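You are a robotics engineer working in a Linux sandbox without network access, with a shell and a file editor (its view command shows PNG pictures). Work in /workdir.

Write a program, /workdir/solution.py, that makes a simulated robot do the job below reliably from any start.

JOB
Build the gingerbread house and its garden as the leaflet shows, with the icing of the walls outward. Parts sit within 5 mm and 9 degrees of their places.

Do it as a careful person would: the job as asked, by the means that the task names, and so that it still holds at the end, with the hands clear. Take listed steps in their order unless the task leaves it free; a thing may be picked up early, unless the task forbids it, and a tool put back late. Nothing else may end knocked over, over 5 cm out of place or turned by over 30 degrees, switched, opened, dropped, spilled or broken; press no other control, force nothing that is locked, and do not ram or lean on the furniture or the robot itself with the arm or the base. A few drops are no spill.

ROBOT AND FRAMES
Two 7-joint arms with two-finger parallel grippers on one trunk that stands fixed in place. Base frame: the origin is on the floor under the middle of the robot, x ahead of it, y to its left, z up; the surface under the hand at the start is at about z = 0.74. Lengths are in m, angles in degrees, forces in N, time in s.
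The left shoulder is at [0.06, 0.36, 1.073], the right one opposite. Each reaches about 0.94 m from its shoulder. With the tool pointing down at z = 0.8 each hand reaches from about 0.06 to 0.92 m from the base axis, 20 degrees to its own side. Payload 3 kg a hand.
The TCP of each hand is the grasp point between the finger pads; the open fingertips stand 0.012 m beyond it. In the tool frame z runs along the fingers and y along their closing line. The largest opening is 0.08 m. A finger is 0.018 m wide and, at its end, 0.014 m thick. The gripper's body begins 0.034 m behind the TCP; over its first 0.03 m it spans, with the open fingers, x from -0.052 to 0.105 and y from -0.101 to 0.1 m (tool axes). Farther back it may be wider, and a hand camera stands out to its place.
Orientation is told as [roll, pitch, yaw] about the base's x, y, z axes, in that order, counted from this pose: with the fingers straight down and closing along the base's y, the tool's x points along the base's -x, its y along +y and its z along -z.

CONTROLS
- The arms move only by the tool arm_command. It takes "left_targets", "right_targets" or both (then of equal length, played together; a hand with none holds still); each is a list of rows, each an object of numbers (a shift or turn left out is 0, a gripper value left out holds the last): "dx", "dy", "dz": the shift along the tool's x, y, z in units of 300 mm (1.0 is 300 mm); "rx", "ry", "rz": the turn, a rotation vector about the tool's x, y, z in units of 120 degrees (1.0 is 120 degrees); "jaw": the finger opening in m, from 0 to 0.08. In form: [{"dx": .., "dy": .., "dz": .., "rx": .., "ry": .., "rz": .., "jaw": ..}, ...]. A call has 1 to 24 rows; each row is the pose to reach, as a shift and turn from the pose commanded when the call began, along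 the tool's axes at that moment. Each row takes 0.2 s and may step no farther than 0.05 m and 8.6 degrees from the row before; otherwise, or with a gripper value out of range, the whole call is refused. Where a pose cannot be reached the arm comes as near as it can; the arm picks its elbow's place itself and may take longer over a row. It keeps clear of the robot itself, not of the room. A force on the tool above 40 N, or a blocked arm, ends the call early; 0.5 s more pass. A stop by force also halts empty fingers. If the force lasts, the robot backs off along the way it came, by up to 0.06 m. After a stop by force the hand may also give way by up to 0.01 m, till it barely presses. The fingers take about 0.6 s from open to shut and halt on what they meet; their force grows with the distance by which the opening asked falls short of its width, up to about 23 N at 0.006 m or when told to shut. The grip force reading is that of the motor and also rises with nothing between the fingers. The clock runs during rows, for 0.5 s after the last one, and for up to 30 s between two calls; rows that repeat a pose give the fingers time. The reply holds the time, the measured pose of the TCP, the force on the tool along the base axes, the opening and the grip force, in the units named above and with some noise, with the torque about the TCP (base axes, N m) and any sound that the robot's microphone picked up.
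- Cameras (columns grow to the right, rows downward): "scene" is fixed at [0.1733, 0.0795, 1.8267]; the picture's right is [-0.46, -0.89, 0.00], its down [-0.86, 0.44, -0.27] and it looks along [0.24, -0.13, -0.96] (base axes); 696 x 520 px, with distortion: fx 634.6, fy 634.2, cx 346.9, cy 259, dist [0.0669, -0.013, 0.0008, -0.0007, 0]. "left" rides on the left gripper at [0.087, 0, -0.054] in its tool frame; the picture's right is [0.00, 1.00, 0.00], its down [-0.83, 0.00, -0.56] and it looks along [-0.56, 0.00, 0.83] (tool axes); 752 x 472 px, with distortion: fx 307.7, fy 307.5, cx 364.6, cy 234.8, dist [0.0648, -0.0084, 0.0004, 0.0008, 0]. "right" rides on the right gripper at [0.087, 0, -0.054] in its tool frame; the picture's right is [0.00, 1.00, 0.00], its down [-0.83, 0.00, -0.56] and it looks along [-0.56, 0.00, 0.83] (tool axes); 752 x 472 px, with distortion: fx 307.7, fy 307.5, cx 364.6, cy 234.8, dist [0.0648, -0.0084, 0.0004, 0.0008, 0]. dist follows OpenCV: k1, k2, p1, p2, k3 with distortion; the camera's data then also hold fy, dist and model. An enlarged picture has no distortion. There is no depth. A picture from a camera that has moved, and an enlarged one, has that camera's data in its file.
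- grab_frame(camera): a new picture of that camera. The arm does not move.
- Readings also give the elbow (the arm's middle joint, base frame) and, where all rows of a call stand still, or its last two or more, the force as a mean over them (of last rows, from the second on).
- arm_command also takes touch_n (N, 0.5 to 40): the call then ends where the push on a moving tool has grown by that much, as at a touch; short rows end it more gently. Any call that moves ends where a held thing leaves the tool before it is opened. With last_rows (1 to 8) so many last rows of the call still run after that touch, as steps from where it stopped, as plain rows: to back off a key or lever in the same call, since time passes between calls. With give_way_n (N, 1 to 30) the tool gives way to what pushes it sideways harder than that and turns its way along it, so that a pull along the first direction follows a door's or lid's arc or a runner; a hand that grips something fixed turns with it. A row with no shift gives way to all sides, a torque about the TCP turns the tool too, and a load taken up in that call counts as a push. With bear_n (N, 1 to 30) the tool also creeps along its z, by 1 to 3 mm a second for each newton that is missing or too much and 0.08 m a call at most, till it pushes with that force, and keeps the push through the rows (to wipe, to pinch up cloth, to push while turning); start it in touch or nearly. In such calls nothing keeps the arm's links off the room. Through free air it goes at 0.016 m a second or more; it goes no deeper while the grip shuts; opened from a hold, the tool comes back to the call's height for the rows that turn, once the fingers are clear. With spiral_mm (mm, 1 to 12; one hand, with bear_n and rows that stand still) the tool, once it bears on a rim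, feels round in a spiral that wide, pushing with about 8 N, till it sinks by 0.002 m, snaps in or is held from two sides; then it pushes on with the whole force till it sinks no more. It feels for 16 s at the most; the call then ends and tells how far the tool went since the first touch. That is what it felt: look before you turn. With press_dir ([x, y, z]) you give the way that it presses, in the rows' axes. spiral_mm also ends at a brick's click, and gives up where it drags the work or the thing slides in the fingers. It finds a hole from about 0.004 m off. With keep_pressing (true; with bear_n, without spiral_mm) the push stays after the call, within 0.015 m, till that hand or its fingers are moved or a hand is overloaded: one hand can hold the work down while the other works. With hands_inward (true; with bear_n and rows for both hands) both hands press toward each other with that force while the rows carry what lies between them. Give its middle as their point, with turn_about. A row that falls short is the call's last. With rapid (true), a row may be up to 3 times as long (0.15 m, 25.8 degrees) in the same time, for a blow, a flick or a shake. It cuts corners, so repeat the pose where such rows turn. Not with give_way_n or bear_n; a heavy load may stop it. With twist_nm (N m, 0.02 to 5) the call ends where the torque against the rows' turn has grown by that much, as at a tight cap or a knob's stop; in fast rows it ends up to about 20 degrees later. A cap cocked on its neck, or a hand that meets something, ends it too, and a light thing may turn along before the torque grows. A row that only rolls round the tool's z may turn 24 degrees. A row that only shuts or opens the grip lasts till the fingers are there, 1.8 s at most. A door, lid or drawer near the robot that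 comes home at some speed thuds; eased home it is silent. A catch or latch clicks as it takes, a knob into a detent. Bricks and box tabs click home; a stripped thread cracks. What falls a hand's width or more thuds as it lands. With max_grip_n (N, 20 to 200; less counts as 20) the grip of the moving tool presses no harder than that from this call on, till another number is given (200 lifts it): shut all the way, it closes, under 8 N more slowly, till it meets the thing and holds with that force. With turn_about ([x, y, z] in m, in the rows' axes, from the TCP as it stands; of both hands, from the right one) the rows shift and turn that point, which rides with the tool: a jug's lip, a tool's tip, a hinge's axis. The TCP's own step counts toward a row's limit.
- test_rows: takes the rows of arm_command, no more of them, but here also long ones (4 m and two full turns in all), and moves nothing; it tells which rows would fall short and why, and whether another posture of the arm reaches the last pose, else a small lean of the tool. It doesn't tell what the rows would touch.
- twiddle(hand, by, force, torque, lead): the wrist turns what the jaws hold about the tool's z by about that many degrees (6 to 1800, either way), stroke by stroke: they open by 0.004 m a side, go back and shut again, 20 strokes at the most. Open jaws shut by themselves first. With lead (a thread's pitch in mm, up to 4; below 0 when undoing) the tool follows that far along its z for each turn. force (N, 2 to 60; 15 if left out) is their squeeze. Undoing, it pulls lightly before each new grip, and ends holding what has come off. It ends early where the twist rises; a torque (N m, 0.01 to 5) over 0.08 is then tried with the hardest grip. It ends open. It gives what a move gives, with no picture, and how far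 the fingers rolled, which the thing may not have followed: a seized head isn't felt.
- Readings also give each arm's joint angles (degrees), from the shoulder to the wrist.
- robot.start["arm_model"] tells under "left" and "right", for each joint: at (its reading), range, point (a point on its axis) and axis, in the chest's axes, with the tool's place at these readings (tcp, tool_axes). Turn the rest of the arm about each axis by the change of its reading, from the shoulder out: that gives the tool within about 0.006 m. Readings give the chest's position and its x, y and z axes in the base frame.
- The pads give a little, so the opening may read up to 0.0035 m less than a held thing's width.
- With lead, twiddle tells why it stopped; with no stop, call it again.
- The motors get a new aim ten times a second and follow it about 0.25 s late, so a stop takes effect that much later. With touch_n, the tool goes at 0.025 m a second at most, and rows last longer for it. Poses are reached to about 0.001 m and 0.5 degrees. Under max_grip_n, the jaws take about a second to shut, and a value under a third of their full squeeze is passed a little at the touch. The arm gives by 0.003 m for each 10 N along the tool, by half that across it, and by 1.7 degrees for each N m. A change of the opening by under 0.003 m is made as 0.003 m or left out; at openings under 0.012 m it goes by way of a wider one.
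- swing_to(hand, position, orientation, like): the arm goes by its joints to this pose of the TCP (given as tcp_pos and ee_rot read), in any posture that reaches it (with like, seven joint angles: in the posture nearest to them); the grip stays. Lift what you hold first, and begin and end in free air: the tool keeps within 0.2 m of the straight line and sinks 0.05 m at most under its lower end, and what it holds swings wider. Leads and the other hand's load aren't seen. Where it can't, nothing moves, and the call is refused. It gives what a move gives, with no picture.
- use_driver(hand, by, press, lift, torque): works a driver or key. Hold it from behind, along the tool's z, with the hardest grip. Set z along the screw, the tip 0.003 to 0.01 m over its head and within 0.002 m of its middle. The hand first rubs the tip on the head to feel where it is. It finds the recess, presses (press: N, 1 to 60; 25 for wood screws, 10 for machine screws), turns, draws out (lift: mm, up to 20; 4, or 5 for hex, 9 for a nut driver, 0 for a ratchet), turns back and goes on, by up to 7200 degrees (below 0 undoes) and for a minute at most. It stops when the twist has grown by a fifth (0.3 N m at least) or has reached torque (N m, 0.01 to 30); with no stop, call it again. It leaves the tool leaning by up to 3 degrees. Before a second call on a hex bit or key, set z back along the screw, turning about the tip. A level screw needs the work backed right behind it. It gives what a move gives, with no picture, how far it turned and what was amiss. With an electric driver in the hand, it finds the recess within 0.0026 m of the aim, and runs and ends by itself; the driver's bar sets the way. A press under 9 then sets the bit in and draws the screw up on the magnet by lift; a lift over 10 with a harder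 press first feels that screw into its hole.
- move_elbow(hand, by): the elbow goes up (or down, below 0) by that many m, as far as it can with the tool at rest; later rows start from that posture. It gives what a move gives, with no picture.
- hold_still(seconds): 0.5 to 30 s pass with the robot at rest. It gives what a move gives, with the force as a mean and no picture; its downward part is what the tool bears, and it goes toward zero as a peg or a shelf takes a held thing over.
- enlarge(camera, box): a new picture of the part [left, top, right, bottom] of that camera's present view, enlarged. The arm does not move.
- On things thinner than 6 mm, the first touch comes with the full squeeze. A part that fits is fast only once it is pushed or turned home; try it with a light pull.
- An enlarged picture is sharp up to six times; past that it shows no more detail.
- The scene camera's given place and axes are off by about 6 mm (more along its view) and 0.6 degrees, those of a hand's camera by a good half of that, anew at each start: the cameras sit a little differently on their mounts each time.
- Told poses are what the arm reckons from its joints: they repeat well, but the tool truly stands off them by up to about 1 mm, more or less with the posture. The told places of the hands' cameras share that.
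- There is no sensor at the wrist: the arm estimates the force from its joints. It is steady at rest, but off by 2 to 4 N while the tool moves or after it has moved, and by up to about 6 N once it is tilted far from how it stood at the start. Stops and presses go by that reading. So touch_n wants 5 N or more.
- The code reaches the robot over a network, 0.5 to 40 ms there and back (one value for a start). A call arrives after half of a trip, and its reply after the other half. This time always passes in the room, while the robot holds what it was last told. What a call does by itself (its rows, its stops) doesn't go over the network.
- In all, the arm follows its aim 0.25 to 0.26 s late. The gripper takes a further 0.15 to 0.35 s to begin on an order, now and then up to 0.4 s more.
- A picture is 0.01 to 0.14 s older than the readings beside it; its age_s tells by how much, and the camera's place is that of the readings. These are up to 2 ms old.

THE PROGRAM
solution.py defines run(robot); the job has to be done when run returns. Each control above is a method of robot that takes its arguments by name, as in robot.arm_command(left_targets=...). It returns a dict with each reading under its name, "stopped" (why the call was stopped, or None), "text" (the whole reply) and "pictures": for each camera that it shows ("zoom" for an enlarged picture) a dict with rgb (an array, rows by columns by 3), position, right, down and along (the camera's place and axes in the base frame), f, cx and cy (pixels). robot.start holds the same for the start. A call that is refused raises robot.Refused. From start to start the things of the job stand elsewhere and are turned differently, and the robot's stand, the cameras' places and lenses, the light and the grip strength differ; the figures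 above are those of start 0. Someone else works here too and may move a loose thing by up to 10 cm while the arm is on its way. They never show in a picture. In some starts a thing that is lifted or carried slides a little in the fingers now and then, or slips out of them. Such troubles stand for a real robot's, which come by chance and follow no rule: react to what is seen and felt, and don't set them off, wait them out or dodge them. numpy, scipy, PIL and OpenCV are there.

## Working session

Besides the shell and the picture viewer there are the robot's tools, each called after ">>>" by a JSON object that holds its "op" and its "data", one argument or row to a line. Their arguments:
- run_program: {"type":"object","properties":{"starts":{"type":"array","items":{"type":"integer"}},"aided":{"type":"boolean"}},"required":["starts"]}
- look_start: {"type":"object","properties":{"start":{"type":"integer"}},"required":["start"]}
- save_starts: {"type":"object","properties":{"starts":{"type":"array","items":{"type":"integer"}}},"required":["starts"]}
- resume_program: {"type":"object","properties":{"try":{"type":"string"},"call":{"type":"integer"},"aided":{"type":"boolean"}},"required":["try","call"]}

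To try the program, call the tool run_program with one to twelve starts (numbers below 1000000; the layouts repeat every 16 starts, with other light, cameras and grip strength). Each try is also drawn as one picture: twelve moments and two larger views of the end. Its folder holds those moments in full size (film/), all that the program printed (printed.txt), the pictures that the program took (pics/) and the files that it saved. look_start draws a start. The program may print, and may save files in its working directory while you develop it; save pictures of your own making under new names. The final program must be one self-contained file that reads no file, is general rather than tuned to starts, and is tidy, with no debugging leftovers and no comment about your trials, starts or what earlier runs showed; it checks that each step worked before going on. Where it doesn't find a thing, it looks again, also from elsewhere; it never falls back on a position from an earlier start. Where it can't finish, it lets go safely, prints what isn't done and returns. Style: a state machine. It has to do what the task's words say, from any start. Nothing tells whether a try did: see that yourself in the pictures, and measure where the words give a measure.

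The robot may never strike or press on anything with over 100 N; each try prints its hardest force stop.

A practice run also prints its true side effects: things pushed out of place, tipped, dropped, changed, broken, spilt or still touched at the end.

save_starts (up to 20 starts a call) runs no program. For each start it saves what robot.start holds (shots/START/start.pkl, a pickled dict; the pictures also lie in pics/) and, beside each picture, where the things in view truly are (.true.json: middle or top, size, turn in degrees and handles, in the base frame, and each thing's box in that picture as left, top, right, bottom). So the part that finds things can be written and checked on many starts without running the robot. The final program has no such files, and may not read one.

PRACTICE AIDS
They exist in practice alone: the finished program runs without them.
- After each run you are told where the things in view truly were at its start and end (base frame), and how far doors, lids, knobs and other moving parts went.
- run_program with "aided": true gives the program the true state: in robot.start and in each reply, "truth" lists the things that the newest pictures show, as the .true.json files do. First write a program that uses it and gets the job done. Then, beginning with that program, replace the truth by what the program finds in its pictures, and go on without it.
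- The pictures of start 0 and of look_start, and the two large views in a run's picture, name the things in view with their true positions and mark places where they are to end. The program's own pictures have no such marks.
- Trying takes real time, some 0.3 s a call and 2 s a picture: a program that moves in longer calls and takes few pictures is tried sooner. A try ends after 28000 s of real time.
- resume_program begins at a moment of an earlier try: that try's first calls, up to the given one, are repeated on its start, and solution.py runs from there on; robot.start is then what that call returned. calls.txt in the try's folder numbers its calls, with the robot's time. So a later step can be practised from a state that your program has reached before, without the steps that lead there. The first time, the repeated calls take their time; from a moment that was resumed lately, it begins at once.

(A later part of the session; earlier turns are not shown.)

```bash
cd /workdir; cat dev/src/65_world.py
```

```text
# ---------------------------------------------------------------------------------------- world

class World:
    """What is believed about the things on the table, and the looks that keep the belief true."""

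    TABLE = ((150, 950), (-750, 750))
    OVERLOOKS = ((480, 240, 1120), (400, 300, 1200), (560, 200, 1180))
    GAUGE_VIEWS = ((0, 0), (45, 39), (-45, 44), (-135, 34), (-90, 4), (-90, 35), (90, 30))
    STANDING = (1.5, 1.5, 0.5, 1.5, 1.0, 1.5)

    def __init__(self, rig):
        self.rig, self.arms = rig, rig.arms
        self.base, self.rack, self.board = self.slabs = [Body(BASE), Body(RACK), Body(BOARD)]
        self.parts, self.leaflets, self.table = [], [], 740.0

    def scene(self, *without):
        return [body for body in self.slabs + self.parts if body.pose is not None and body not in without]

    def unbuilt(self):
        return [part for part in self.parts if part.step is None]

    def waiting(self):
        """The parts that are in sight, not held and not yet built in."""
        return [part for part in self.unbuilt() if part.pose is not None and all(part is not arm.load for arm in self.arms)]

    def floor(self, points):
        return ground(points, self.slabs, self.table)

    def relief(self, *without, extra=(), way=UP):
        beside = [] if self.rack.pose is None else [Body(NEIGHBOURS, self.rack.pose)]
        return Relief([*self.scene(*without), *self.leaflets, *beside, *extra], self.table, way)

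    def planner(self, arm):
        return Planner(arm, self.relief(arm.load))

    def nearest_arms(self, point):
        return self.arms if point[1] > self.base.centre[1] else self.arms[::-1]

    def shift(self, slab, pose):
        """Believes the slab to be at the pose, with all that stands in it."""
        for part in self.scene(*self.slabs):
            if part.slab is slab:
                part.pose = pose @ inverse(slab.pose) @ part.pose
        slab.pose = pose

    def park(self, arm):
        """Takes the arm out of the way, up and to its own side; the other one first if that is the only way."""
        for insist, mover in ((False, arm), (False, arm.other), (True, arm), (True, arm.other), (True, arm)):
            rest = frame((350, 540 * mover.side, 1120), rz=20 * mover.side) @ DOWN
            if (norm(offset(mover.tool, rest)) < 20 or self.planner(mover).go(rest, insist)) and mover is arm:
                return
        raise Setback(f"no free way for the {arm.name} arm")

    def bring(self, arm, tool, joints):
        """Travels with an arm, after taking the other one away if it stands in the way."""
        planner = self.planner(arm)
        if planner.slack(joints[None], True).any() or not planner.way(arm.joints, joints):
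            self.park(arm.other)
        if not planner.visit([(tool, joints)]):
            self.park(arm.other)
            if not planner.go(tool):
                raise Setback(f"no free way for the {arm.name} arm")

    def overlook(self):
        """Views from high above, and the rough poses of the base, the rack and the board in them."""
        views, known = [], self.base.pose is not None
        yaws = heading(self.base.pose[:3, 0]) + np.arange(-45, 46, 3) if known else range(0, 360, 3)
        for x, y, z in self.OVERLOOKS:
            for arm in self.arms:
                self.planner(arm).go(frame((x, y * arm.side, z), ry=20) @ DOWN)
            views += [arm.look() for arm in self.arms]
            base = match_template(views, WHITE, self.table + BASE_HEIGHT, slab_template(BASE), self.TABLE, 4, yaws)
            trays = match_template(views, WOOD | GINGER, self.table + TRAY_HEIGHT, slab_template(RACK), self.TABLE, 4,
                                   range(-180, 0, 3), 2)
            found = base + sorted(trays, key=lambda peak: -peak[1][1, 3])
            if min(score for score, _ in found) > (0.15 if known else 0.3):
                return views, [fit(Body(slab.shape, pose), views, [], SLIDING, (12, 6, 4)).pose
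                               for slab, (_, pose) in zip(self.slabs, found)]
        raise Setback("the base, the rack and the board were not all found")

    def recheck(self):
        """Looks whether the base, the rack or the board has been moved, and follows it.  Returns whether one has."""
        moves = [(slab, pose) for slab, pose in zip(self.slabs, self.overlook()[1])
                 if norm(offset(slab.pose, pose) / (6, 6, 20, 9, 9, 2.5)) > 1]
        for slab, pose in moves:
            self.shift(slab, pose)
        for slab, _ in moves:
            self.sweep(slab.centre, self.waiting())
        return bool(moves)

    def gauge(self, arm):
        """Views of the empty base from several sides, each with the base's fit in it."""
        shots, planner = [], self.planner(arm)
        for yaw, slant in self.GAUGE_VIEWS:
            tool = planner.aimed(self.base.pose[:3, 3], 270, yaw * arm.side, slant)
            if len(shots) < 5 and planner.go(tool):
                view = arm.look()
                found = fit(self.base, [view], [], (10, 10, 8, 0.7, 0.7, 3), (12, 6, 3))
                found = fit(Body(BASE, found.pose), [view], [], FREE, (2, 1.5))
                if found.quality > 0.4:
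                    shots.append((view, found))
        if len(shots) < 3:
            raise Setback(f"the {arm.name} camera did not see the base well")
        return shots

    def survey(self):
        """Finds the slabs, calibrates the cameras on the base and then finds the leaflets and the parts."""
        self.parts = []
        views, (self.base.pose, self.rack.pose, self.board.pose) = self.overlook()
        views = dict(zip(views, itertools.cycle(self.arms)))
        back = moved(self.base.pose, BASE.corners)[:, 0].max()
        self.leaflets = [Body(LEAFLET, frame((back + 20, y, self.table), rz=-90)) for y in (-460, 0, 460)]
        shots = []
        for arm in self.arms[::-1]:
            self.park(arm.other)
            shots += [(arm, view, found) for view, found in self.gauge(arm)]
        mounts, shifts, self.base.pose = calibrate([(self.arms.index(arm), view.pose, found) for arm, view, found in shots],
                                                   self.base.pose)
        self.table = self.base.pose[2, 3] - BASE_HEIGHT
        self.rack.pose[2, 3] = self.board.pose[2, 3] = self.table + TRAY_HEIGHT
        views.update({view: arm for arm, view, _ in shots})
        for arm, mount, shift in zip(self.arms, mounts, shifts):
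            whites = [view.tint(moved(found.pose, BASE.core * (1, 1, 0))) for by, view, found in shots if by is arm]
            gain = 1 / np.median(whites, 0)
            arm.mount, arm.shift, arm.gain = arm.mount @ mount, arm.shift + shift, arm.gain * gain
            for view in (view for view, by in views.items() if by is arm):
                view.pose, view.rgb, view.maps = shifted(view.pose @ mount, shift), view.rgb * np.float32(gain), {}
        peaks = match_template(list(views), WHITE, self.table, leaflet_template, ((back - 40, 1000), (-700, 900)), 4,
                               range(-130, -50, 2), 2)
        self.leaflets = [Body(LEAFLET, pose) for score, pose in peaks if score > 0.55] or self.leaflets
        for slab, kit in ((self.rack, RACK_PARTS), (self.board, BOARD_PARTS)):
            self.parts += [Part(kind, None if home is None else slab, None if home is None else slab.pose @ home)
                           for kind, home in kit]
        self.sweep(self.rack.centre, self.parts[:len(RACK_PARTS)])
        self.sweep(self.board.centre, self.parts[len(RACK_PARTS):])

    def sweep(self, place, parts):
        """Looks over a place from three sides, and finds the slab that is nearest to it and the parts anew."""
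        slab = min(self.slabs, key=lambda slab: norm(slab.centre - place))
        middle = np.r_[place[:2], slab.pose[2, 3]] + (-20, 25 * (slab is self.board), 0)
        points = middle + box((-120, 0, 120), (-150, 0, 150), (25,))
        views = self.views_of(points, self.scene(), 3, (320,), (5, 30), None)
        self.follow(slab, views, 0 if slab is not self.base else 1)
        self.locate(parts, views, middle)

    def locate(self, parts, views, middle, reach=260):
        """Checks the parts against the views, and searches round the middle for those that are not where they were."""
        def shown(part):
            return sum(view.sees(part.marks, self.scene(part), 8).mean() for view in views) > 1.2

        missed = {}
        for part in parts:
            if part.pose is not None and shown(part):
                found = self.fit_part(part, views)
                if found.quality > (0.25 if part.slab else 0.5):
                    part.pose = found.pose
                else:
                    missed[part], part.pose, part.slab = Part(part.kind, part.slab, part.pose), None, None
        for part in parts * 2:
            if part.pose is None:
                self.find(part, views, middle, reach)
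        for part in parts:
            if part.pose is not None:
                self.face(part, views)
            elif part in missed and not shown(missed[part]):
                part.pose, part.slab = missed[part].pose, missed[part].slab

    def pry(self, part):
        """Looks closely at the spot where there was a trace of a lost part."""
        spot, radius = part.trace, part.shape.radius
        points = spot + box((-radius, 0, radius), (-radius, 0, radius), (8,))
        views = self.views_of(points, self.scene(), 3, (230, 290), (12, 30, 48), radius + 60)
        self.locate([part], views, spot, radius + 30)

    def vacancies(self, kind):
        """The empty places that are meant for parts of a kind, each as its slab and the pose of a part in it."""
        taken = [part.pose[:3, 3] for part in self.scene(*self.slabs) if part.kind is kind]
        kits = (self.rack, RACK_PARTS), (self.board, BOARD_PARTS), (self.base, [step[:2] for step in STEPS])
        places = [(slab, slab.pose @ home) for slab, kit in kits for owner, home in kit
                  if owner is kind and home is not None]
        return [(slab, pose) for slab, pose in places if all(norm(place - pose[:3, 3]) > 10 for place in taken)]

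    def find(self, part, views, middle, reach):
        """Looks for a lost part in the empty places that are meant for it, and then all round the middle."""
        for slab, pose in self.vacancies(part.kind):
            found = self.fit_part(Part(part.kind, slab, pose), views)
            if found.quality > 0.55:
                part.pose, part.slab = found.pose, slab
                return
        if (found := self.discover(part, views, middle, reach)) and found.quality > 0.55:
            part.pose = found.pose
            part.slab = self.holder(part)

    def discover(self, part, views, middle, reach):
        """The best fit of a loose part anywhere round the middle, or None.  A roof panel may lie on its red knob."""
        top = 130 if norm((middle - self.base.centre)[:2]) < 130 else 90
        area = np.r_[middle[:2] - reach, self.table + 3], np.r_[middle[:2] + reach, self.table + top]
        colours, fits, part.trace = list(dict.fromkeys(part.shape.colours)), [], None
        for choice in [colours] + [[GINGER]] * (part.kind is ROOF_PANEL):
            if not any(found.quality > 0.7 for found in fits):
                search = Search(part.kind, choice, views, self.scene(part), self.floor)
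                seeds = search.seeds(area, 6)
                part.trace = seeds[0] if seeds else part.trace
                fits += search.fits(seeds)[:1]
        best = max(fits, key=lambda found: found.quality, default=None)
        return best and self.fit_loose(part, views, best.pose)

    def holder(self, part):
        """The slab in which the part stands, or None."""
        if part.kind.depth > 10 and part.pose[2, 2] > 0.97:
            for slab in self.slabs:
                foot = moved(inverse(slab.pose), part.foot)
                if foot[2] < -7 and (np.abs(foot[:2]) < slab.shape.corners[:, :2].max(0) - 8).all():
                    return slab
        return None

    def face(self, part, views):
        """Believes a wall to be turned round if the views show its icing on the other side."""
        if part.shape in (GABLE, WALL):
            front, back = (sum(view.icing(Body(part.shape, part.pose @ spin), self.scene(part)) for view in views)
                           for spin in part.shape.spins)
            if back > front + 15:
                part.pose = part.pose @ HALF_TURN

    def fit_part(self, part, views):
        """The fit of a part near where it is believed to be, standing in its hole or lying loose."""
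        if part.slab is None:
            return self.fit_loose(part, views, part.pose)
        if not part.kind.depth:
            return self.judge(part, views)
        spread = self.STANDING if part.shape.colours[0] == GINGER else (1.5, 1.5, 0.7, 3, 3, 20)
        return fit(part, views, self.scene(part), spread, axes=part.mouth)

    def fit_loose(self, part, views, pose):
        """The fit of a loose part near a pose.  On the white base, the lollipop's stick has no outline to go by."""
        scene = self.scene(part)
        found = refine(part.kind, slid(part.kind, pose, views, scene), views, scene, self.floor)
        if part.kind is LOLLY and ground(found.pose[:3, 3], [self.base], 0.0):
            flat = shifted(LOLLY.rests[0], (*found.pose[:2, 3], self.base.pose[2, 3]))
            flat = refine(LOLLY, swivelled(flat, views, scene), views, scene, self.floor)
            found = flat if flat.quality > found.quality - 0.1 else found
            return found._replace(pose=swivelled(found.pose, views, scene))
        return found

    def gather(self, views, count, middle, radius, distances, slants, worth, witness=None):
        """Adds views of a place until there are count of them, each from the viewpoint that is then worth most.

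        They are taken by the nearer arm if it can, or else by the witness, a planner for the arm that holds nothing.
        """
        for arm in [witness.arm] if witness else sorted(self.nearest_arms(middle), key=lambda arm: bool(arm.load)):
            if len(views) < count and not witness:
                self.park(arm.other)
            planner = witness or self.planner(arm)
            while len(views) < count and planner.visit(planner.viewpoints(middle, distances, slants, worth)):
                views.append(arm.look(middle if radius else None, radius))

    def views_of(self, points, scene, count, distances, slants, radius):
        """Views that show most of the points, from different sides."""
        views, middle = [], points.mean(0)

        def worth(camera):
            apart = min([angle(middle - camera.origin, middle - view.origin) for view in views], default=0)
            return 4 * camera.sees(points, scene, 8).mean() + 2 * ramp(apart, 0, 60)

        self.gather(views, count, middle, radius, distances, slants, worth)
        if len(views) < 2:
            raise Setback("a place cannot be looked at")
< truncated lines 270-325 >
...etween if one grip will not do."""

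    def __init__(self, world):
        self.world = world

    def goal(self, step):
        base = self.world.base
        return Target(base.pose @ shifted(step.goal, (step.aside, 0, 0)), base, step.kind.depth, step.kind.drops, step)

    def planners(self, part, relief):
        return [Planner(arm, relief) for arm in self.world.nearest_arms(part.centre)]

    @staticmethod
    def cheapest(planners, kind, pickings, target, bound=np.inf):
        """The best plan of the nearer arm, unless the other has a much better one; or None."""
        plan = planners[0].plan(kind, pickings, target, bound)
        if not plan or plan.cost > 5:
            return planners[1].plan(kind, pickings, target, plan.cost - 1.5 if plan else bound) or plan
        return plan

    def direct(self, part, target):
        """The plan for bringing the part to the target with one grip, or None."""
        relief = self.world.relief(part)
        return self.cheapest(self.planners(part, relief), part.kind, relief.pickings(part, part.kind.holds), target)

    def ways(self, part):
        """The ways by which a hand may come down to a part: straight and, near the house, leaning away from it."""
        outward = (part.centre - moved(self.world.base.pose, HOUSE))[:2]
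        return [UP] + [UP + 0.8 * frame(rz=heading(outward) + yaw)[:3, 0] for yaw in (0, 40, -40) if norm(outward) < 120]

    def pickings(self, part):
        """The part's own holds by which it can be taken; and then a choice of all holds, by all ways."""
        yield self.world.relief(part).pickings(part, part.kind.holds)
        grips, sorts = part.kind.holds + chance_holds(part.kind.shape), {}
        found = [picking for way in self.ways(part) for picking in self.world.relief(part, way=way).pickings(part, grips)]
        for hold, stances in sorted(found, key=lambda picking: picking[0].cost + picking[1][0].cost):
            sorts.setdefault(tuple(np.round(hold.tool[:3] * (2, 2, 2, 0.04)).ravel()), (hold, stances))
        yield list(sorts.values())[:60]

    def route(self, part, target, shun):
        """The plan for the part's next move toward the target or, with a part to shun, only out of the way; or None."""
        planners = self.planners(part, self.world.relief(part))
        for pickings in filter(None, self.pickings(part)):
            plan = None if shun else self.cheapest(planners, part.kind, pickings, target)
            if not plan or plan.cost > 9:
                if part.kind.depth > 10 and not (shun or part.slab):
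                    plan = self.relay(planners, part, pickings, target, plan.cost if plan else np.inf) or plan
                if part.detours < 7 and (part.pegged or not (plan and plan.relay)):
                    plan = self.detour(planners, part, pickings, target, shun, plan.cost + 1 if plan else np.inf) or plan
            if plan:
                return plan
        return None

    def shelves(self, part, rest, shun):
        """Targets at which the part could be set on the board, the roomiest first; shun is a part to keep away from."""
        board, others = self.world.board, [other for other in self.world.waiting() if other is not part]
        spots = moved(board.pose, box(range(-90, 91, 15), range(-120, 121, 15), (0,)))
        room = np.full(len(spots), 100.0)
        for other in others:
            tall = other is shun or other.marks[:, 2].max() > board.pose[2, 3] + 35
            room = np.minimum(room, norm(spots[:, None, :2] - other.marks[:, :2]).min(1) - 40 * tall)
        room -= norm(spots - board.centre) / 5
        relief, rest = self.world.relief(part), shifted(rest, -moved(rest, part.shape.centre) * (1, 1, 0))
        yaws, used = range(0, 360, 360 if len(part.kind.spins) > 2 and rest[2, 2] > 0.99 else 45), []
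        for spot in spots[np.argsort(-room)]:
            if len(used) < 4 and all(norm(spot - other) >= 55 for other in used):
                poses = np.array([frame(spot, rz=heading(board.pose[:3, 0]) + yaw) @ rest for yaw in yaws])
                points = moved(poses, part.shape.skin)
                fits = ((np.abs(moved(inverse(board.pose), points)[..., :2]) < (112, 147)).all((1, 2))
                        & (relief.clearance(points + 9 * UP) >= 8))
                used += [spot] * bool(fits.any())
                yield from map(Target, poses[fits])

    def refuge(self, arm, width, origin, tried):
        """Where the held part can be put down again: in the hole that it came from, on the board, or where it lay."""
        part, planner = arm.load, self.world.planner(arm)
        shelves = (self.shelves(part, rest, None) for rest in part.layings())
        for stage in itertools.chain([origin] if origin.slab and not tried else [], *shelves, [origin]):
            if planner.best_stance(planner.relief.placings(part.kind, inverse(arm.held), width, stage)):
                return stage
        raise Setback("there is no place to put the part down")

    def detour(self, planners, part, pickings, target, shun, bound):
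        """The plan for setting the part down so that it is easy to bring to the target from there; or None.

        It is set on the board or, if it is pegged and due, stood in its own hole at another turn.
        Where no stage leads on at once, it may still be worth bringing the part out into the open.
        """
        kind, relief, best = part.kind, planners[0].relief, None
        usable = [hold for hold in kind.holds if relief.placings(kind, hold.tool, hold.width, target)]
        dead_end = 30 if shun or not part.slab else np.inf
        for rank, rest in enumerate(part.layings() if usable or shun else ()):
            steady = rank < len(kind.layings or kind.rests)
            if (best and bound < 30) or (not steady and (best or bound < dead_end)):
                break
            stages = list(self.shelves(part, rest, shun))
            if part.pegged and not (shun or part.slab or rank):
                stages += [Target(target.pose @ frame(rz=yaw), target.slab, target.depth, target.drops)
                           for yaw in range(45, 360 // len(kind.spins), 45)]
            for stage in stages:
                plan = self.cheapest(planners, kind, pickings, stage, bound)
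                if not plan or (best and bound < 30 and best.cost < plan.cost + 0.5 and not stage.slab
                                and norm(best.target.pose[:3, 3] - stage.pose[:3, 3]) > 50):
                    continue
                onward = relief.pickings(Part(kind, stage.slab, stage.pose), usable * steady)
                onward = self.cheapest(planners, kind, onward, target, bound - plan.cost)
                total = plan.cost + (onward.cost if onward else dead_end + 4 * rank)
                if total < bound:
                    bound, best = total, plan
        return best

    def relay(self, planners, part, pickings, target, bound):
        """The plans of two hands: one lifts a fallen part and offers it upright, the other takes it on.  Or None."""
        world, best = self.world, None
        for giver, taker in (planners, planners[::-1]):
            slab = world.rack if taker.arm.side > 0 else world.board
            for (hold, stances), yaw in itertools.product(pickings, range(0, 360, 30)):
                pose = frame((*slab.centre[:2], world.table + 230), rz=yaw)
                tool = pose @ hold.tool
                if tool[1, 2] * taker.arm.side < 0.8 or tool[2, 0] > 0 or hold.cost + stances[0].cost >= bound:
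                    continue
                pick, posture = giver.best_stance(stances), giver.posture(tool)
                if pick and posture:
                    cost = 3 + hold.cost + pick.cost + posture[0] / 2
                    beside = Relief(hand_bodies(tool, hold.width), world.table)
                    takings = beside.pickings(Part(part.kind, slab, pose), part.kind.holds, WIDE_GAPS)
                    if onward := taker.plan(part.kind, takings, target, bound - cost):
                        bound = cost + onward.cost
                        best = Plan(bound, giver.arm, hold, pick, target, Relay(tool, posture[1], onward))
        return best

    def within_reach(self, part, *without, extra=(), bound=11):
        """Whether the part could be gripped by one of its own holds, with some things taken away and others added."""
        relief = self.world.relief(part, *without, extra=extra)
        planners = self.planners(part, relief)
        return any(planner.best_stance(stances, bound - hold.cost)
                   for hold, stances in relief.pickings(part, part.kind.holds) for planner in planners)

    def obstacle(self, part):
        """The loose or pegged part that has to be moved before this one can be gripped or else dragged; or None."""
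        near = sorted((other for other in self.world.waiting()
                       if other is not part and other.detours < 2 and other.slab is not self.world.rack),
                      key=lambda other: norm(other.centre - part.centre) + 100 * (other.kind is CANDY_CANE))[:5]
        for frees, counts in ((self.within_reach, (1, 2, 3)), (self.drag, (0, 1))):
            for group in itertools.chain(*(itertools.combinations(near, count) for count in counts)):
                if frees(part, *group) and (not group or any(map(self.within_reach, group))):
                    return next(filter(self.within_reach, group), None)
        return None

    def slides(self, part, *without):
        """The straight paths along the ground after which a part would be easier to grip, each after what it gains.

        The part may turn and sway a little to get past things, and may go down a step.
        A path has to gain at its last two stations, since a pushed part lags behind.
        """
        world, relief, marks = self.world, self.world.relief(part, *without), part.marks
        fixed = world.relief(part, *without, *(other for other in world.waiting() if not other.slab))
        middle, fallen = marks.mean(0), part.tipped(1)
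        skin, grips = moved(part.pose, part.shape.skin) - middle, part.kind.holds[::1 + len(part.kind.holds) // 90]
        front = min(middle[0], *(moved(slab.pose, slab.shape.corners)[:, 0].min() - 30 for slab in world.slabs))
        yaws = [heading(slab.pose[:3, 0]) + yaw for slab in world.slabs for yaw in range(0, 360, 90)
                if norm(slab.centre - middle) < 220]

        def overlap(poses):
            points = moved(poses, skin)
            return (fixed.height(points) > points[..., 2] + 2.5).sum(-1)

        def trouble(pose, lying):
            pickings = relief.pickings(Part(part.kind, None, lying), grips)
            return (min([14] + [hold.cost + stances[0].cost for hold, stances in pickings])
                    + 15 * relief.crowding(moved(pose, marks - middle), world.floor(pose[:3, 3])))

        at_first, sunk = trouble(frame(middle), part.pose), overlap(frame(middle))
        for yaw in [*range(0, 360, 20), *yaws]:
            path, pose, before = np.outer(range(8, 150, 8), frame(rz=yaw)[:3, 0]), frame(middle), np.inf
            sways = sorted(itertools.product((0, 2, -2, 4, -4), (0, 5, -5)), key=lambda sway: norm(sway))
            for count, shift in enumerate(path, 1):
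                poses = np.array([shifted(pose, path[0] + side / 8 * np.cross(UP, path[0])) @ frame(rz=turn)
                                  for side, turn in sways])
                fits = np.flatnonzero(overlap(poses) <= sunk)
                if not fits.size or middle[0] + shift[0] < front or norm(poses[fits[0], :3, 3] - middle - shift) > 14:
                    break
                pose = poses[fits[0]]
                if count == 1 or count % 2 == 0:
                    floor = world.floor(pose[:3, 3])
                    after = trouble(pose, raised(pose, floor - middle[2]) @ fallen) + 3 * (floor < world.floor(middle) - 5)
                    gain, before = at_first - max(before, after) - count / 12, after
                    if gain > 0:
                        yield gain, path[:count]

    def drag(self, part, *without):
        """How the shut fingers can slide a part free, by a push on its side or else pressed on its top; or None."""
        world, best, bound = self.world, None, np.inf
        slides = [] if part.slab else sorted(self.slides(part, *without), key=lambda slide: -slide[0])
        reliefs = [(world.relief(part, *without, way=way), world.relief(*without, way=way)) for way in self.ways(part)]
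        planners = self.planners(part, reliefs[0][0])

        @cache
        def starts(*push):
            tools, costs = contacts(part, np.array(push))
            found = []
            for relief, with_part in reliefs:
                room = relief.hand_clearance(shifted(tools, 5 * np.array(push)), 0)
                index = np.argsort(costs + tightness(room))[:min(150, (room >= 0.9).sum())]
                if index.size and (index := index[with_part.hand_clearance(tools[index], 0) >= 0.9][:60]).size:
                    found.append((relief, tools[index], costs[index] + norm(relief.way - UP) - 3 * push[2], room[index]))
            return found

        for gain, path in slides:
            for push in (unit(path[0]), -UP) if 1 - gain < bound else ():
                for relief, tools, costs, room in starts(*push):
                    if (costs + tightness(room)).min() - gain >= bound:
                        continue
                    rooms = [relief.hand_clearance(shifted(tools, 5 * push + shift), 0) for shift in path]
                    totals = costs + tightness(np.min([room, *rooms], 0)) - gain
                    stances = [Stance(totals[k], tools[k], relief.way) for k in np.argsort(totals)]
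                    for planner in planners:
                        if stance := planner.best_stance(stances, bound - 0.5):
                            best, bound = Drag(planner.arm, stance, push, path[-1]), stance.cost
        return best

    def hindrance(self, step, needed):
        """A loose part to move before the step, as it lies on the base or would be hard to grip afterwards; or None."""
        world, built = self.world, Body(step.kind.shape, self.goal(step).pose)
        loose = [part for part in world.waiting() if not part.slab]
        for part in loose:
            if part is needed or part.detours > 1:
                continue
            if ground(part.centre, [world.base], 0.0):
                return part
            if (part.kind is step.kind or part.detours or norm(part.centre - built.centre) > 220
                    or self.within_reach(part, *loose, extra=[built], bound=7)):
                continue
            if self.within_reach(part, *loose, bound=7) or (
                    not self.within_reach(part, *loose, extra=[built])
                    and (self.within_reach(part, *loose) or not self.within_reach(part, *world.waiting()))):
                return part
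        return None
```

```bash
cd /workdir; cat dev/src/70_job.py
```

```text
# ------------------------------------------------------------------------------------------ job

State = Enum("State", "SURVEY NEXT CHOOSE SEARCH STUDY PLAN DRAG PICK HAND_OVER CARRY ALIGN MEASURE SEAT "
                      "STRAIGHTEN RELEASE VERIFY INSPECT RECOVER LET_GO PARK DONE")


class Job:
    """The state machine.  Each state is a method that returns the next state or raises a Setback.

    Any other error counts as a setback too, so that the job never ends with a part left in the hand.
    """

    PATIENCE = 12
    SLIP_TURNS = (-32, -17, 17, 32)

    def __init__(self, robot):
        self.world = World(Rig(robot))
        self.strategy = Strategy(self.world)
        self.surveyed, self.inspections = False, 0
        # The present step: the part that it needs, and the part that is being moved for it.
        self.step, self.setbacks, self.searches, self.redone = None, 0, 0, 0
        self.needed = self.part = self.last_seen = None
        # The present move: its plan, where the part came from, and how it is being set down.
        self.route = self.origin = self.arm = self.wide = None
        self.stance = self.seat_pose = self.height = self.failed = None
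        self.way, self.drift, self.failures, self.seatings, self.measures, self.short = UP, np.eye(4), 0, 0, 0, 0.0
        self.hold_doubted = self.witnessed = self.base_checked = False

    def run(self):
        state = State.SURVEY
        while state is not State.DONE:
            try:
                state = getattr(self, state.name.lower())()
            except Exception as setback:
                print(f"{self.step.kind.name if self.step else 'table'}, {state.name.lower()}: {setback}")
                self.setbacks, self.failed = self.setbacks + 1, state
                following = State.RECOVER if self.setbacks < self.PATIENCE + 3 else State.LET_GO
                state = {State.LET_GO: State.PARK, State.PARK: State.DONE}.get(state, following)
        for step in self.steps_left():
            print(f"Not done: {step.kind.name}")

    def steps_left(self):
        return [step for step in STEPS if not any(part.step is step for part in self.world.parts)]

    def candidates(self):
        return [part for part in self.world.unbuilt() if part.kind is self.step.kind]

    @property
    def strict(self):
        """Whether a part that is only just within its bounds is still worth seating anew."""
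        return self.redone < 4 and self.setbacks < 7

    # Finding out what to do.

    def survey(self):
        self.world.survey()
        self.surveyed = True
        return State.NEXT

    def next(self):
        left = self.steps_left()
        self.step, self.last_seen = left[0] if left else None, None
        self.setbacks = self.searches = self.redone = 0
        for arm in self.world.arms:
            arm.mishaps = []
        return State.CHOOSE if left else State.INSPECT

    def choose(self):
        """Of the parts that would do for the step, takes the easiest; but first one that is a hindrance."""
        parts = [part for part in self.candidates() if part.pose is not None]
        if self.setbacks >= self.PATIENCE:
            return State.PARK
        if len(parts) < len(self.candidates()) and not (parts and self.searches > 3):
            return State.SEARCH
        goal = self.strategy.goal(self.step)

        def effort(part):
            if norm(part.pose[:3, 3] - goal.pose[:3, 3]) < 45:
                return 0
            plan = self.strategy.direct(part, goal)
            return plan.cost if plan else 99 + part.detours // 3 - part.centre[2] / 100 - part.pose[2, 2]

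        self.needed = min(parts, key=effort) if len(parts) > 1 else parts[0]
        self.part = self.strategy.hindrance(self.step, self.needed) or self.needed
        return State.PLAN if self.part.slab is self.world.rack else State.STUDY

    def search(self):
        """Looks for the step's parts, first where one was last seen and then farther and farther from there."""
        world, from_rack = self.world, any(self.step.kind is kind for kind, _ in RACK_PARTS)
        near = self.last_seen if self.last_seen is not None else (world.rack if from_rack else world.board).centre
        places = [slab.centre + (x, 0, 0) for slab in world.slabs for x in (0, 150, -150)]
        places += [world.board.centre + (0, -170, 0), world.rack.centre + (0, 170, 0)]
        places = [near, *sorted(places, key=lambda place: norm((place - near)[:2]) + 150 * (norm((place - near)[:2]) < 70))]
        self.searches += 1
        if self.searches == 2:
            world.recheck()
        world.sweep(places[(self.searches - 1) % len(places)], world.unbuilt())
        for part in self.candidates():
            if part.pose is None and part.trace is not None:
                world.pry(part)
        if all(part.pose is None for part in self.candidates()):
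            raise Setback("not found")
        return State.CHOOSE

    def study(self):
        """Looks closely at the chosen part, to know just how it lies."""
        world, part = self.world, self.part
        if self.setbacks >= self.PATIENCE:
            return State.PARK
        self.last_seen = part.centre
        views = world.study(part)
        found = world.fit_part(part, views)
        if found.quality < 0.7 and not part.slab:
            other = world.discover(part, views, part.centre, part.shape.radius)
            if other and other.quality > max(found.quality + 0.1, 0.55) and norm(offset(part.pose, other.pose)[:3]) > 25:
                part.pose, self.setbacks = other.pose, self.setbacks + 0.5
                return State.STUDY
            found = other if other and other.quality > found.quality + 0.1 else found
        if found.quality > (0.35 if part.slab else 0.55):
            part.pose = found.pose
            world.face(part, views)
            return State.PLAN
        self.setbacks += 0.5
        if world.recheck():
            return State.CHOOSE
        part.pose, part.slab, self.searches = None, None, 0
        return State.SEARCH

    def plan(self):
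        """Plans to bring the part to its place, to set it down in a better way first or to clear what hinders it."""
        part, strategy, due = self.part, self.strategy, self.part is self.needed
        goal = strategy.goal(next(step for step in self.steps_left() if step.kind is part.kind))
        if due and self.world.in_place(part.pose, self.step, False):
            self.route = None if self.world.in_place(part.pose, self.step, self.strict) else strategy.direct(part, goal)
            if self.route and self.route.cost < 12:
                return State.PICK
            part.slab, part.step = self.world.base, self.step
            return State.NEXT
        self.route = strategy.route(part, goal, None if due else self.needed)
        if self.route:
            drag = self.route.pick.cost + self.setbacks > 11 and part.detours < 3 and strategy.drag(part)
            return State.DRAG if drag and drag.stance.cost < 0 else State.PICK
        if strategy.within_reach(part):
            part.detours += 1
            raise Setback(f"no grip would bring the {part.kind.name} to a free place")
        self.part = strategy.obstacle(part) or part
        return State.DRAG if self.part is part else State.STUDY

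    # Moving a part.

    def approach(self, arm, stance, opening):
        """Brings the hand over the part and looks at it once more.  Returns the tool's pose for it, None if it is gone."""
        world, part = self.world, self.part
        self.arm, self.wide, self.way, self.height, self.last_seen = arm, opening, stance.way, None, part.centre
        arm.mishaps.append(stance.tool)
        arm.grip(opening)
        above = shifted(backed_off(stance.tool, self.way), 35 * self.way)
        joints = arm.chain.follow(stance.joints, above)
        world.bring(arm, above, stance.joints if joints is None else joints)
        view = arm.look(part.centre, part.shape.radius + 15)
        found = fit(part, [view], world.scene(part), (1, 1, 0.3, 0.3, 0.3, 1), (4, 2.5, 1.5), frame(part.centre))
        if found.quality < 0.4 and view.fill(part, world.scene(part))[1] > 0.25:
            self.setbacks += 1
            return None
        return shifted(stance.tool, (found.quality > 0.4) * (moved(found.pose, part.shape.centre) - part.centre))

    def drag(self):
        """Slides a part that lies too tight for a grip to where there is room, with the shut fingers."""
        world, part, drag = self.world, self.part, self.strategy.drag(self.part)
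        part.detours += 1
        if not drag:
            raise Setback(f"no grip would do for the {part.kind.name}")
        arm, tool = drag.arm, self.approach(drag.arm, drag.stance, 0)
        if tool is None:
            return State.STUDY
        arm.move(backed_off(tool, self.way), 5, touch=10)
        arm.move(tool, 2.5, touch=8)
        if drag.push[2]:
            arm.glide(raised(tool, -9), 0.8, touch=5)
            arm.glide(raised(arm.tool, -0.6), 0.6)
        arm.glide(shifted(arm.tool, drag.shift + 5 * drag.push * (1, 1, 0)), 3, touch=11 if drag.push[2] else 7)
        arm.glide(shifted(arm.tool, -4 * drag.push), 2)
        part.pose, self.setbacks = shifted(part.pose, (arm.tool - tool)[:3, 3] * (1, 1, 0)), self.setbacks + 1
        self.open_and_rise()
        world.sweep(part.centre, world.unbuilt())
        return State.CHOOSE

    def grasp(self, arm, hold):
        """Closes the fingers on the part, which then is the arm's load."""
        part = self.part
        arm.pinch(hold.width)
        if not (arm.gripping() and -5.5 < arm.opening - hold.width < 2.5 and arm.opening > 2):
            raise Setback(f"the fingers closed to {arm.opening:.0f} mm")
        part.shape = part.kind.shape.squashed(hold.tool[:3, 1], min((arm.opening + 0.3 + arm.squeeze / 50) / hold.width, 1))
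        arm.load, arm.held, self.failures, self.seatings, self.drift = part, inverse(hold.tool), 0, 0, np.eye(4)

    def pick(self):
        """Grips the part and lifts it, unless it only needs to be righted."""
        part, (_, arm, hold, stance, target, relay) = self.part, self.route
        tool = self.approach(arm, stance, hold.width + 2 * stance.gap)
        if tool is None:
            return State.STUDY
        arm.move(backed_off(tool, self.way), 5, touch=10)
        arm.move(tool, 2.5, touch=8)
        self.grasp(arm, hold)
        arm.mishaps.pop()
        self.hold_doubted, self.base_checked = target.depth > 10 and (part.pegged or not part.slab), False
        self.origin = Target(part.pose, part.slab, *((part.kind.depth, RETURN_DROPS) if part.slab else (0, LOOSE_DROPS)))
        if part.kind is LOLLY and target.step and part.slab is target.slab:
            for upright in self.world.relief(part).placings(LOLLY, hold.tool, hold.width, target):
                if norm(offset(arm.tool, upright.tool)) < 20 and not upright.drop:
                    self.stance = upright
                    return State.STRAIGHTEN
        way, part.slab = part.pose[:3, 2] if part.slab and part.kind.depth else self.way, None
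        arm.move(shifted(arm.tool, way * 25), 4)
        self.way = UP
        return State.HAND_OVER if relay else State.CARRY

    def hand_over(self):
        """Holds the part upright in the air, looks how it sits there, and takes it over from above with the other hand."""
        world, part, giver, (offer, posture, onward) = self.world, self.part, self.arm, self.route.relay
        taker, wide = onward.arm, onward.hold.width + 2 * onward.pick.gap
        self.check_hold()
        world.park(taker)
        world.bring(giver, offer, posture)
        self.check_hold()
        taker.grip(wide)
        above = raised(onward.pick.tool, 200)
        joints = taker.chain.follow(onward.pick.joints, above)
        if joints is None or not world.planner(taker).visit([(above, joints)]):
            raise Setback("the hands cannot meet")
        self.refit([taker.look(part.centre, part.shape.radius + 40), giver.look()], range(-75, 76, 15))
        slip = giver.tool @ giver.held @ self.route.hold.tool @ inverse(offer)
        near, tool = slip @ raised(onward.pick.tool, 50), slip @ onward.pick.tool
        hand = np.vstack([moved(body.pose, body.shape.skin) for pose in (near, tool) for body in hand_bodies(pose, wide)])
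        room = distance_to(hand_bodies(giver.tool, giver.opening), hand)
        if room < 1.5 or angle(tool[:3, 2], onward.pick.tool[:3, 2]) > 40:
            self.failures += 5
            raise Setback("the part has slipped too far to be taken over")
        try:
            taker.move(near, 15, touch=12)
            taker.move(tool, 2.5, touch=8)
            self.grasp(taker, onward.hold)
        except Setback:
            taker.grip(wide)
            taker.move(near, 5)
            taker.move(above)
            raise
        slab, pose = world.vacancies(part.kind)[0]
        self.arm, self.route, self.origin = taker, onward, Target(pose, slab, part.kind.depth, RETURN_DROPS)
        giver.load, self.hold_doubted = None, True
        giver.grip(self.wide)
        giver.move(giver.tool @ frame((0, 0, -60)), 5)
        taker.move(raised(taker.tool, 150))
        return State.CARRY

    def check_hold(self):
        if not self.arm.gripping():
            raise Setback("the part slipped out of the fingers")
        self.part.pose = self.drift @ self.arm.tool @ self.arm.held

    def tool_at(self, height, askew=False):
        """Where the tool has to be told to go for the held part to stand at a height over its place."""
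        middle = frame(self.seat_pose[:3, 3])
        pose = raised(middle @ frame(rz=askew * self.route.target.turn) @ inverse(middle) @ self.seat_pose, height)
        return inverse(self.drift) @ pose @ inverse(self.arm.held)

    def carry(self):
        """Brings the part over its place, to where it hangs clear of all round it."""
        world, arm, part, target = self.world, self.arm, self.part, self.route.target
        self.drift, self.measures, self.witnessed = np.eye(4), 0, False
        self.check_hold()
        planner = world.planner(arm)
        placings = planner.relief.placings(part.kind, inverse(arm.held), self.route.hold.width, target)
        self.stance = planner.best_stance(placings)
        if not self.stance:
            self.failures += 5
            raise Setback("the part cannot be set down with this grip")
        self.seat_pose, self.wide = self.stance.tool @ arm.held, self.route.hold.width + 2 * self.stance.gap
        heights = np.arange(target.depth + 12 + 20 * self.hold_doubted, 150, 4)
        poses = np.array([self.tool_at(height, True) @ arm.held for height in heights])
        self.height = heights[np.argmax(planner.relief.clearance(moved(poses, part.kind.shape.skin)) >= 7)]
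        above = self.tool_at(self.height, True)
        arm.mishaps.append(self.stance.tool)
        if norm(offset(arm.tool, above)) < 25:
            arm.move(above, 4, touch=10)
        else:
            joints = arm.chain.follow(self.stance.joints, above)
            world.bring(arm, above, self.stance.joints if joints is None else joints)
        arm.mishaps.pop()
        return State.ALIGN

    # Setting a part down.

    def look_at_place(self):
        """The view from the hand.  On the base, it tells how far the hand truly stands off its told pose."""
        world, view, before = self.world, self.arm.look(), self.world.base.pose
        if self.route.target.slab is world.base and angle(view.origin - self.route.target.mouth, UP) < 70:
            if world.follow(world.base, [view]):
                self.seat_pose = world.base.pose @ inverse(before) @ self.seat_pose
                self.drift = world.anchor(view, self.seat_pose[:3, 3])
            elif not self.base_checked:
                self.base_checked = not world.recheck()
                raise Setback("the base was not seen in its place")
        return view

    def looks_at_place(self):
        """The same, after the view of the other hand if that still stands by as a witness."""
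        views = [self.look_at_place()]
        if self.witnessed:
            place = moved(self.seat_pose, self.part.shape.centre)
            views.insert(0, self.arm.other.look(place, self.part.shape.radius + 55))
            self.world.anchor(views[0], place)
        return views

    def has_turned(self, views, margin):
        """Whether the views show the part to have turned in the fingers, as clearly as the margin asks."""
        self.check_hold()
        part, tool, scene = self.part, self.drift @ self.arm.tool, self.world.scene(self.part)
        believed = fit(part, views, scene, (0.5, 0.4, 0.5, 0.4, 0.6, 0.4), (2.5, 1.5), tool)
        rival = max((fit(Body(part.shape, tool @ frame(ry=turn) @ self.arm.held), views, scene, (1, 0.3, 1, 0.4, 4, 0.4),
                         (5, 3, 1.5), tool) for turn in self.SLIP_TURNS), key=lambda found: found.quality * found.support)
        return (rival.quality > believed.quality + margin and rival.support > (1 + margin) * believed.support + 20 * margin
                and difference(part.kind.shape, rival.pose, part.pose)[1] > 8)

    def refit(self, views, turns):
        """Finds in the views how the held part sits in the fingers; it may have slid, or made one of the turns."""
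        self.check_hold()
        arm, part, scene = self.arm, self.part, self.world.scene(self.part)
        tool = self.drift @ arm.tool
        guesses = [(0, slid(part.kind, part.pose, views, scene)), (0.06, raised(part.pose, -7)),
                   (0.1, raised(part.pose, -14))]
        guesses += [(0.08, tool @ frame(ry=turn) @ arm.held) for turn in turns]
        spread = np.array([2, 0.6, 2, 2.5, 5, 2.5]) * (1 if len(views) > 1 else 0.3)
        fits = [(fit(Body(part.shape, pose), views, scene, spread, (6, 4, 2.5, 1.5), tool), doubt)
                for doubt, pose in guesses]
        found = max(fits, key=lambda pair: pair[0].quality - pair[1] * (1 + 20 / (pair[0].support + 1)))[0]
        if found.quality > 0.35:
            arm.held = inverse(tool) @ found.pose

    def align(self):
        """Checks the part against its place, and lowers it to just over the mouth."""
        depth = self.route.target.depth
        self.check_hold()
        turned_away = self.has_turned([self.look_at_place()], 0.2 if self.measures else 0.08)
        if (turned_away or self.hold_doubted) and self.measures < 2:
            return State.MEASURE
        if self.height < depth + 25:
            return State.SEAT
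        self.arm.move(self.tool_at(self.height - 4, True), 3, touch=8)
        self.height = depth + 12
        self.arm.move(self.tool_at(self.height, True), 2.5, touch=7)
        return State.ALIGN

    def measure(self):
        """Finds how the part sits in the fingers, with the other hand's camera looking at it from the side."""
        world, arm, part = self.world, self.arm, self.part
        self.height = max(self.height, self.route.target.depth + 32)
        arm.move(self.tool_at(self.height, True), 5, touch=10)
        view = self.look_at_place()
        self.check_hold()
        witness = world.planner(arm.other)
        witness.others = np.array([arm.joints, self.stance.joints])
        views = world.examine(part, view, witness)
        self.refit(views, self.SLIP_TURNS)
        self.hold_doubted, self.witnessed, self.measures = False, len(views) > 1, self.measures + 1
        return State.ALIGN

    def seat(self):
        """Lowers the part gently into its place; after two misses, each time a little to another side."""
        arm, target, drop = self.arm, self.route.target, self.stance.drop
        self.seatings += 1
        if self.seatings > 2:
            self.drift = shifted(self.drift, 1.4 * frame(rz=120 * self.seatings)[:3, 0])
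        if not target.slab and self.failures:
            arm.glide(self.tool_at(drop), 1.5, 7)
            return State.RELEASE
        if target.turn:
            arm.move(self.tool_at(self.height - 2), 2, touch=10)
        arm.move(self.tool_at(max(target.depth, drop) + 5), 2, touch=7)
        goal = self.tool_at(drop)
        if not arm.glide(goal, 1.5, 7, self.tool_at(max(target.depth, drop) + 3)) and arm.tool[2, 3] > goal[2, 3] + 2:
            arm.glide(goal, 1.0, 9)
        self.check_hold()
        self.short = arm.tool[2, 3] - goal[2, 3]
        if self.short > np.clip(target.depth - 5.5 - drop, 2.5 if target.slab else 7, 8):
            raise Setback(f"the part was held up {self.short:.0f} mm over its place")
        if target.depth and self.seatings < 4 and self.has_turned(self.looks_at_place(), 0.2):
            raise Setback("the part has turned in the fingers")
        return State.RELEASE

    def straighten(self):
        """Rights the lollipop that leans in its hole, without lifting it."""
        self.seat_pose, self.wide = self.stance.tool @ self.arm.held, self.route.hold.width + 2 * self.stance.gap
        self.short, self.witnessed = 0, False
        self.look_at_place()
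        self.arm.move(self.tool_at(0), 1.2, touch=10)
        self.check_hold()
        return State.RELEASE

    def open_and_rise(self):
        arm = self.arm
        if arm.load:
            arm.load.shape, arm.load = arm.load.kind.shape, None
        arm.grip(self.wide)
        arm.move(backed_off(arm.tool, self.way), 5)
        arm.move(shifted(arm.tool, 35 * self.way), 10)
        self.way = UP

    def release(self):
        """Lets go.  The lollipop is first leaned on the rim of its wide hole, so that it does not topple across it."""
        arm, part, target = self.arm, self.part, self.route.target
        if part.kind is LOLLY and target.step:
            across = unit(np.cross(arm.tool[:3, 1], UP))
            arm.glide(shifted(arm.tool, across * np.copysign(3.3, -across @ self.origin.pose[:3, 2])), 1.2)
        part.pose, part.slab, part.detours = self.seat_pose, target.slab, part.detours + (not target.step)
        self.open_and_rise()
        if target is self.origin:
            self.last_seen, self.searches = self.world.base.centre, 0
            return State.SEARCH
        return State.VERIFY if target.step else State.CHOOSE

    def verify(self):
        """Checks that the part sits in its place: from the hands as they stand and, in any doubt, from the side."""
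        world, part = self.world, self.part
        views = self.looks_at_place()
        part.pose = shifted(self.seat_pose, -self.step.aside * world.base.pose[:3, 0])
        found, bar = world.judge(part, views), 0.6
        if found.quality < bar or self.short > 2 or not world.in_place(found.pose, self.step, True):
            found = world.judge(part, world.examine(part, views[-1]))
            bar = 0.45 if self.short > 2 else 0.2 if part.kind.depth > 10 else 0.38
        if found.quality < bar or not world.in_place(found.pose, self.step, self.strict):
            self.redone += 1
            self.condemn(part, found)
            raise Setback("the part does not sit in its place")
        part.pose, part.step = found.pose, self.step
        return State.NEXT

    def condemn(self, part, found):
        """Takes back the belief that the part is built in."""
        near = norm(found.pose[:3, 3] - part.pose[:3, 3]) < 12 and part.kind.depth > 10
        part.pose, part.slab, part.step = found.pose if found.quality > 0.4 else None, part.slab if near else None, None

    def inspect(self):
        """Looks over the whole house from the top down, and does again what is no longer in its place.

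        A part cannot have moved while one that rests on it is still in its place.
        """
        world = self.world
        self.inspections += 1
        if self.inspections > 4:
            return State.PARK
        points = np.vstack([part.marks[::8] for part in world.parts])
        views = world.views_of(points, world.scene(), 4, (300,), (30, 50), None)
        if not world.follow(world.base, views) and world.recheck():
            return State.INSPECT
        for view in views:
            world.anchor(view, world.base.centre)
        faults = {}
        for part in (part for step in STEPS[::-1] for part in world.parts if part.step is step):
            if any(part.bears(other) for other in world.parts if other not in faults):
                continue
            found, strict = world.judge(part, views), part.kind is LOLLY and self.inspections < 3
            if found.quality < 0.45 or not world.in_place(found.pose, part.step, strict):
                closer = world.examine(part, None)
                found = world.judge(part, closer)
                missing = any(fill < 0.4 and shown > 0.3 for fill, shown in (view.fill(part, world.scene(part))
                                                                             for view in closer))
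                if missing or (found.quality > 0.5 and not world.in_place(found.pose, part.step, strict)):
                    faults[part] = found
        for part, found in faults.items():
            print(f"{part.kind.name}: no longer in its place")
            self.condemn(part, found)
        return State.NEXT if self.steps_left() else State.PARK

    # When things go wrong, and at the end.

    def recover(self):
        """After a setback: tries again with the part if it is still held, or puts it back; else begins the step anew."""
        arm = self.arm
        if not self.surveyed:
            return State.SURVEY if self.setbacks < 3 else State.PARK
        if arm and arm.load and arm.gripping():
            if self.height and norm((arm.tool @ arm.held - self.seat_pose)[:2, 3]) < 15:
                arm.move(raised(arm.tool, max(self.tool_at(self.height)[2, 3] - arm.tool[2, 3], 0)), 3)
            self.hold_doubted = True
            self.failures += {State.HAND_OVER: 3, State.CARRY: 2}.get(self.failed, 1)
            if self.failures >= 5 or (self.setbacks >= self.PATIENCE and self.route.target.step):
                arm.mishaps.append(self.route.pick.tool)
                self.check_hold()
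                tried = self.route.target is self.origin
                self.origin = self.strategy.refuge(arm, self.route.hold.width, self.origin, tried)
                self.route, self.failures, self.seatings = self.route._replace(target=self.origin, relay=None), 0, 0
            return State.HAND_OVER if self.route.relay else State.CARRY
        if arm and arm.load:
            self.part.pose, self.part.slab, self.last_seen, self.searches = None, None, arm.tool[:3, 3], 0
            arm.glide(raised(arm.tool, 5), 5)
            self.open_and_rise()
            return State.SEARCH
        if arm and arm.tool[2, 3] < self.world.table + 160:
            self.open_and_rise()
        return State.CHOOSE if self.step else State.INSPECT

    def let_go(self):
        """Lowers what is still held until it touches something, and leaves it there."""
        if self.arm and self.arm.load:
            self.arm.glide(raised(self.arm.tool, self.world.table + 15 - self.arm.tool[2, 3]), 3, touch=6)
            self.open_and_rise()
        return State.PARK

    def park(self):
        for arm in self.world.arms:
            self.world.park(arm)
        return State.DONE


def run(robot):
    Job(robot).run()
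```

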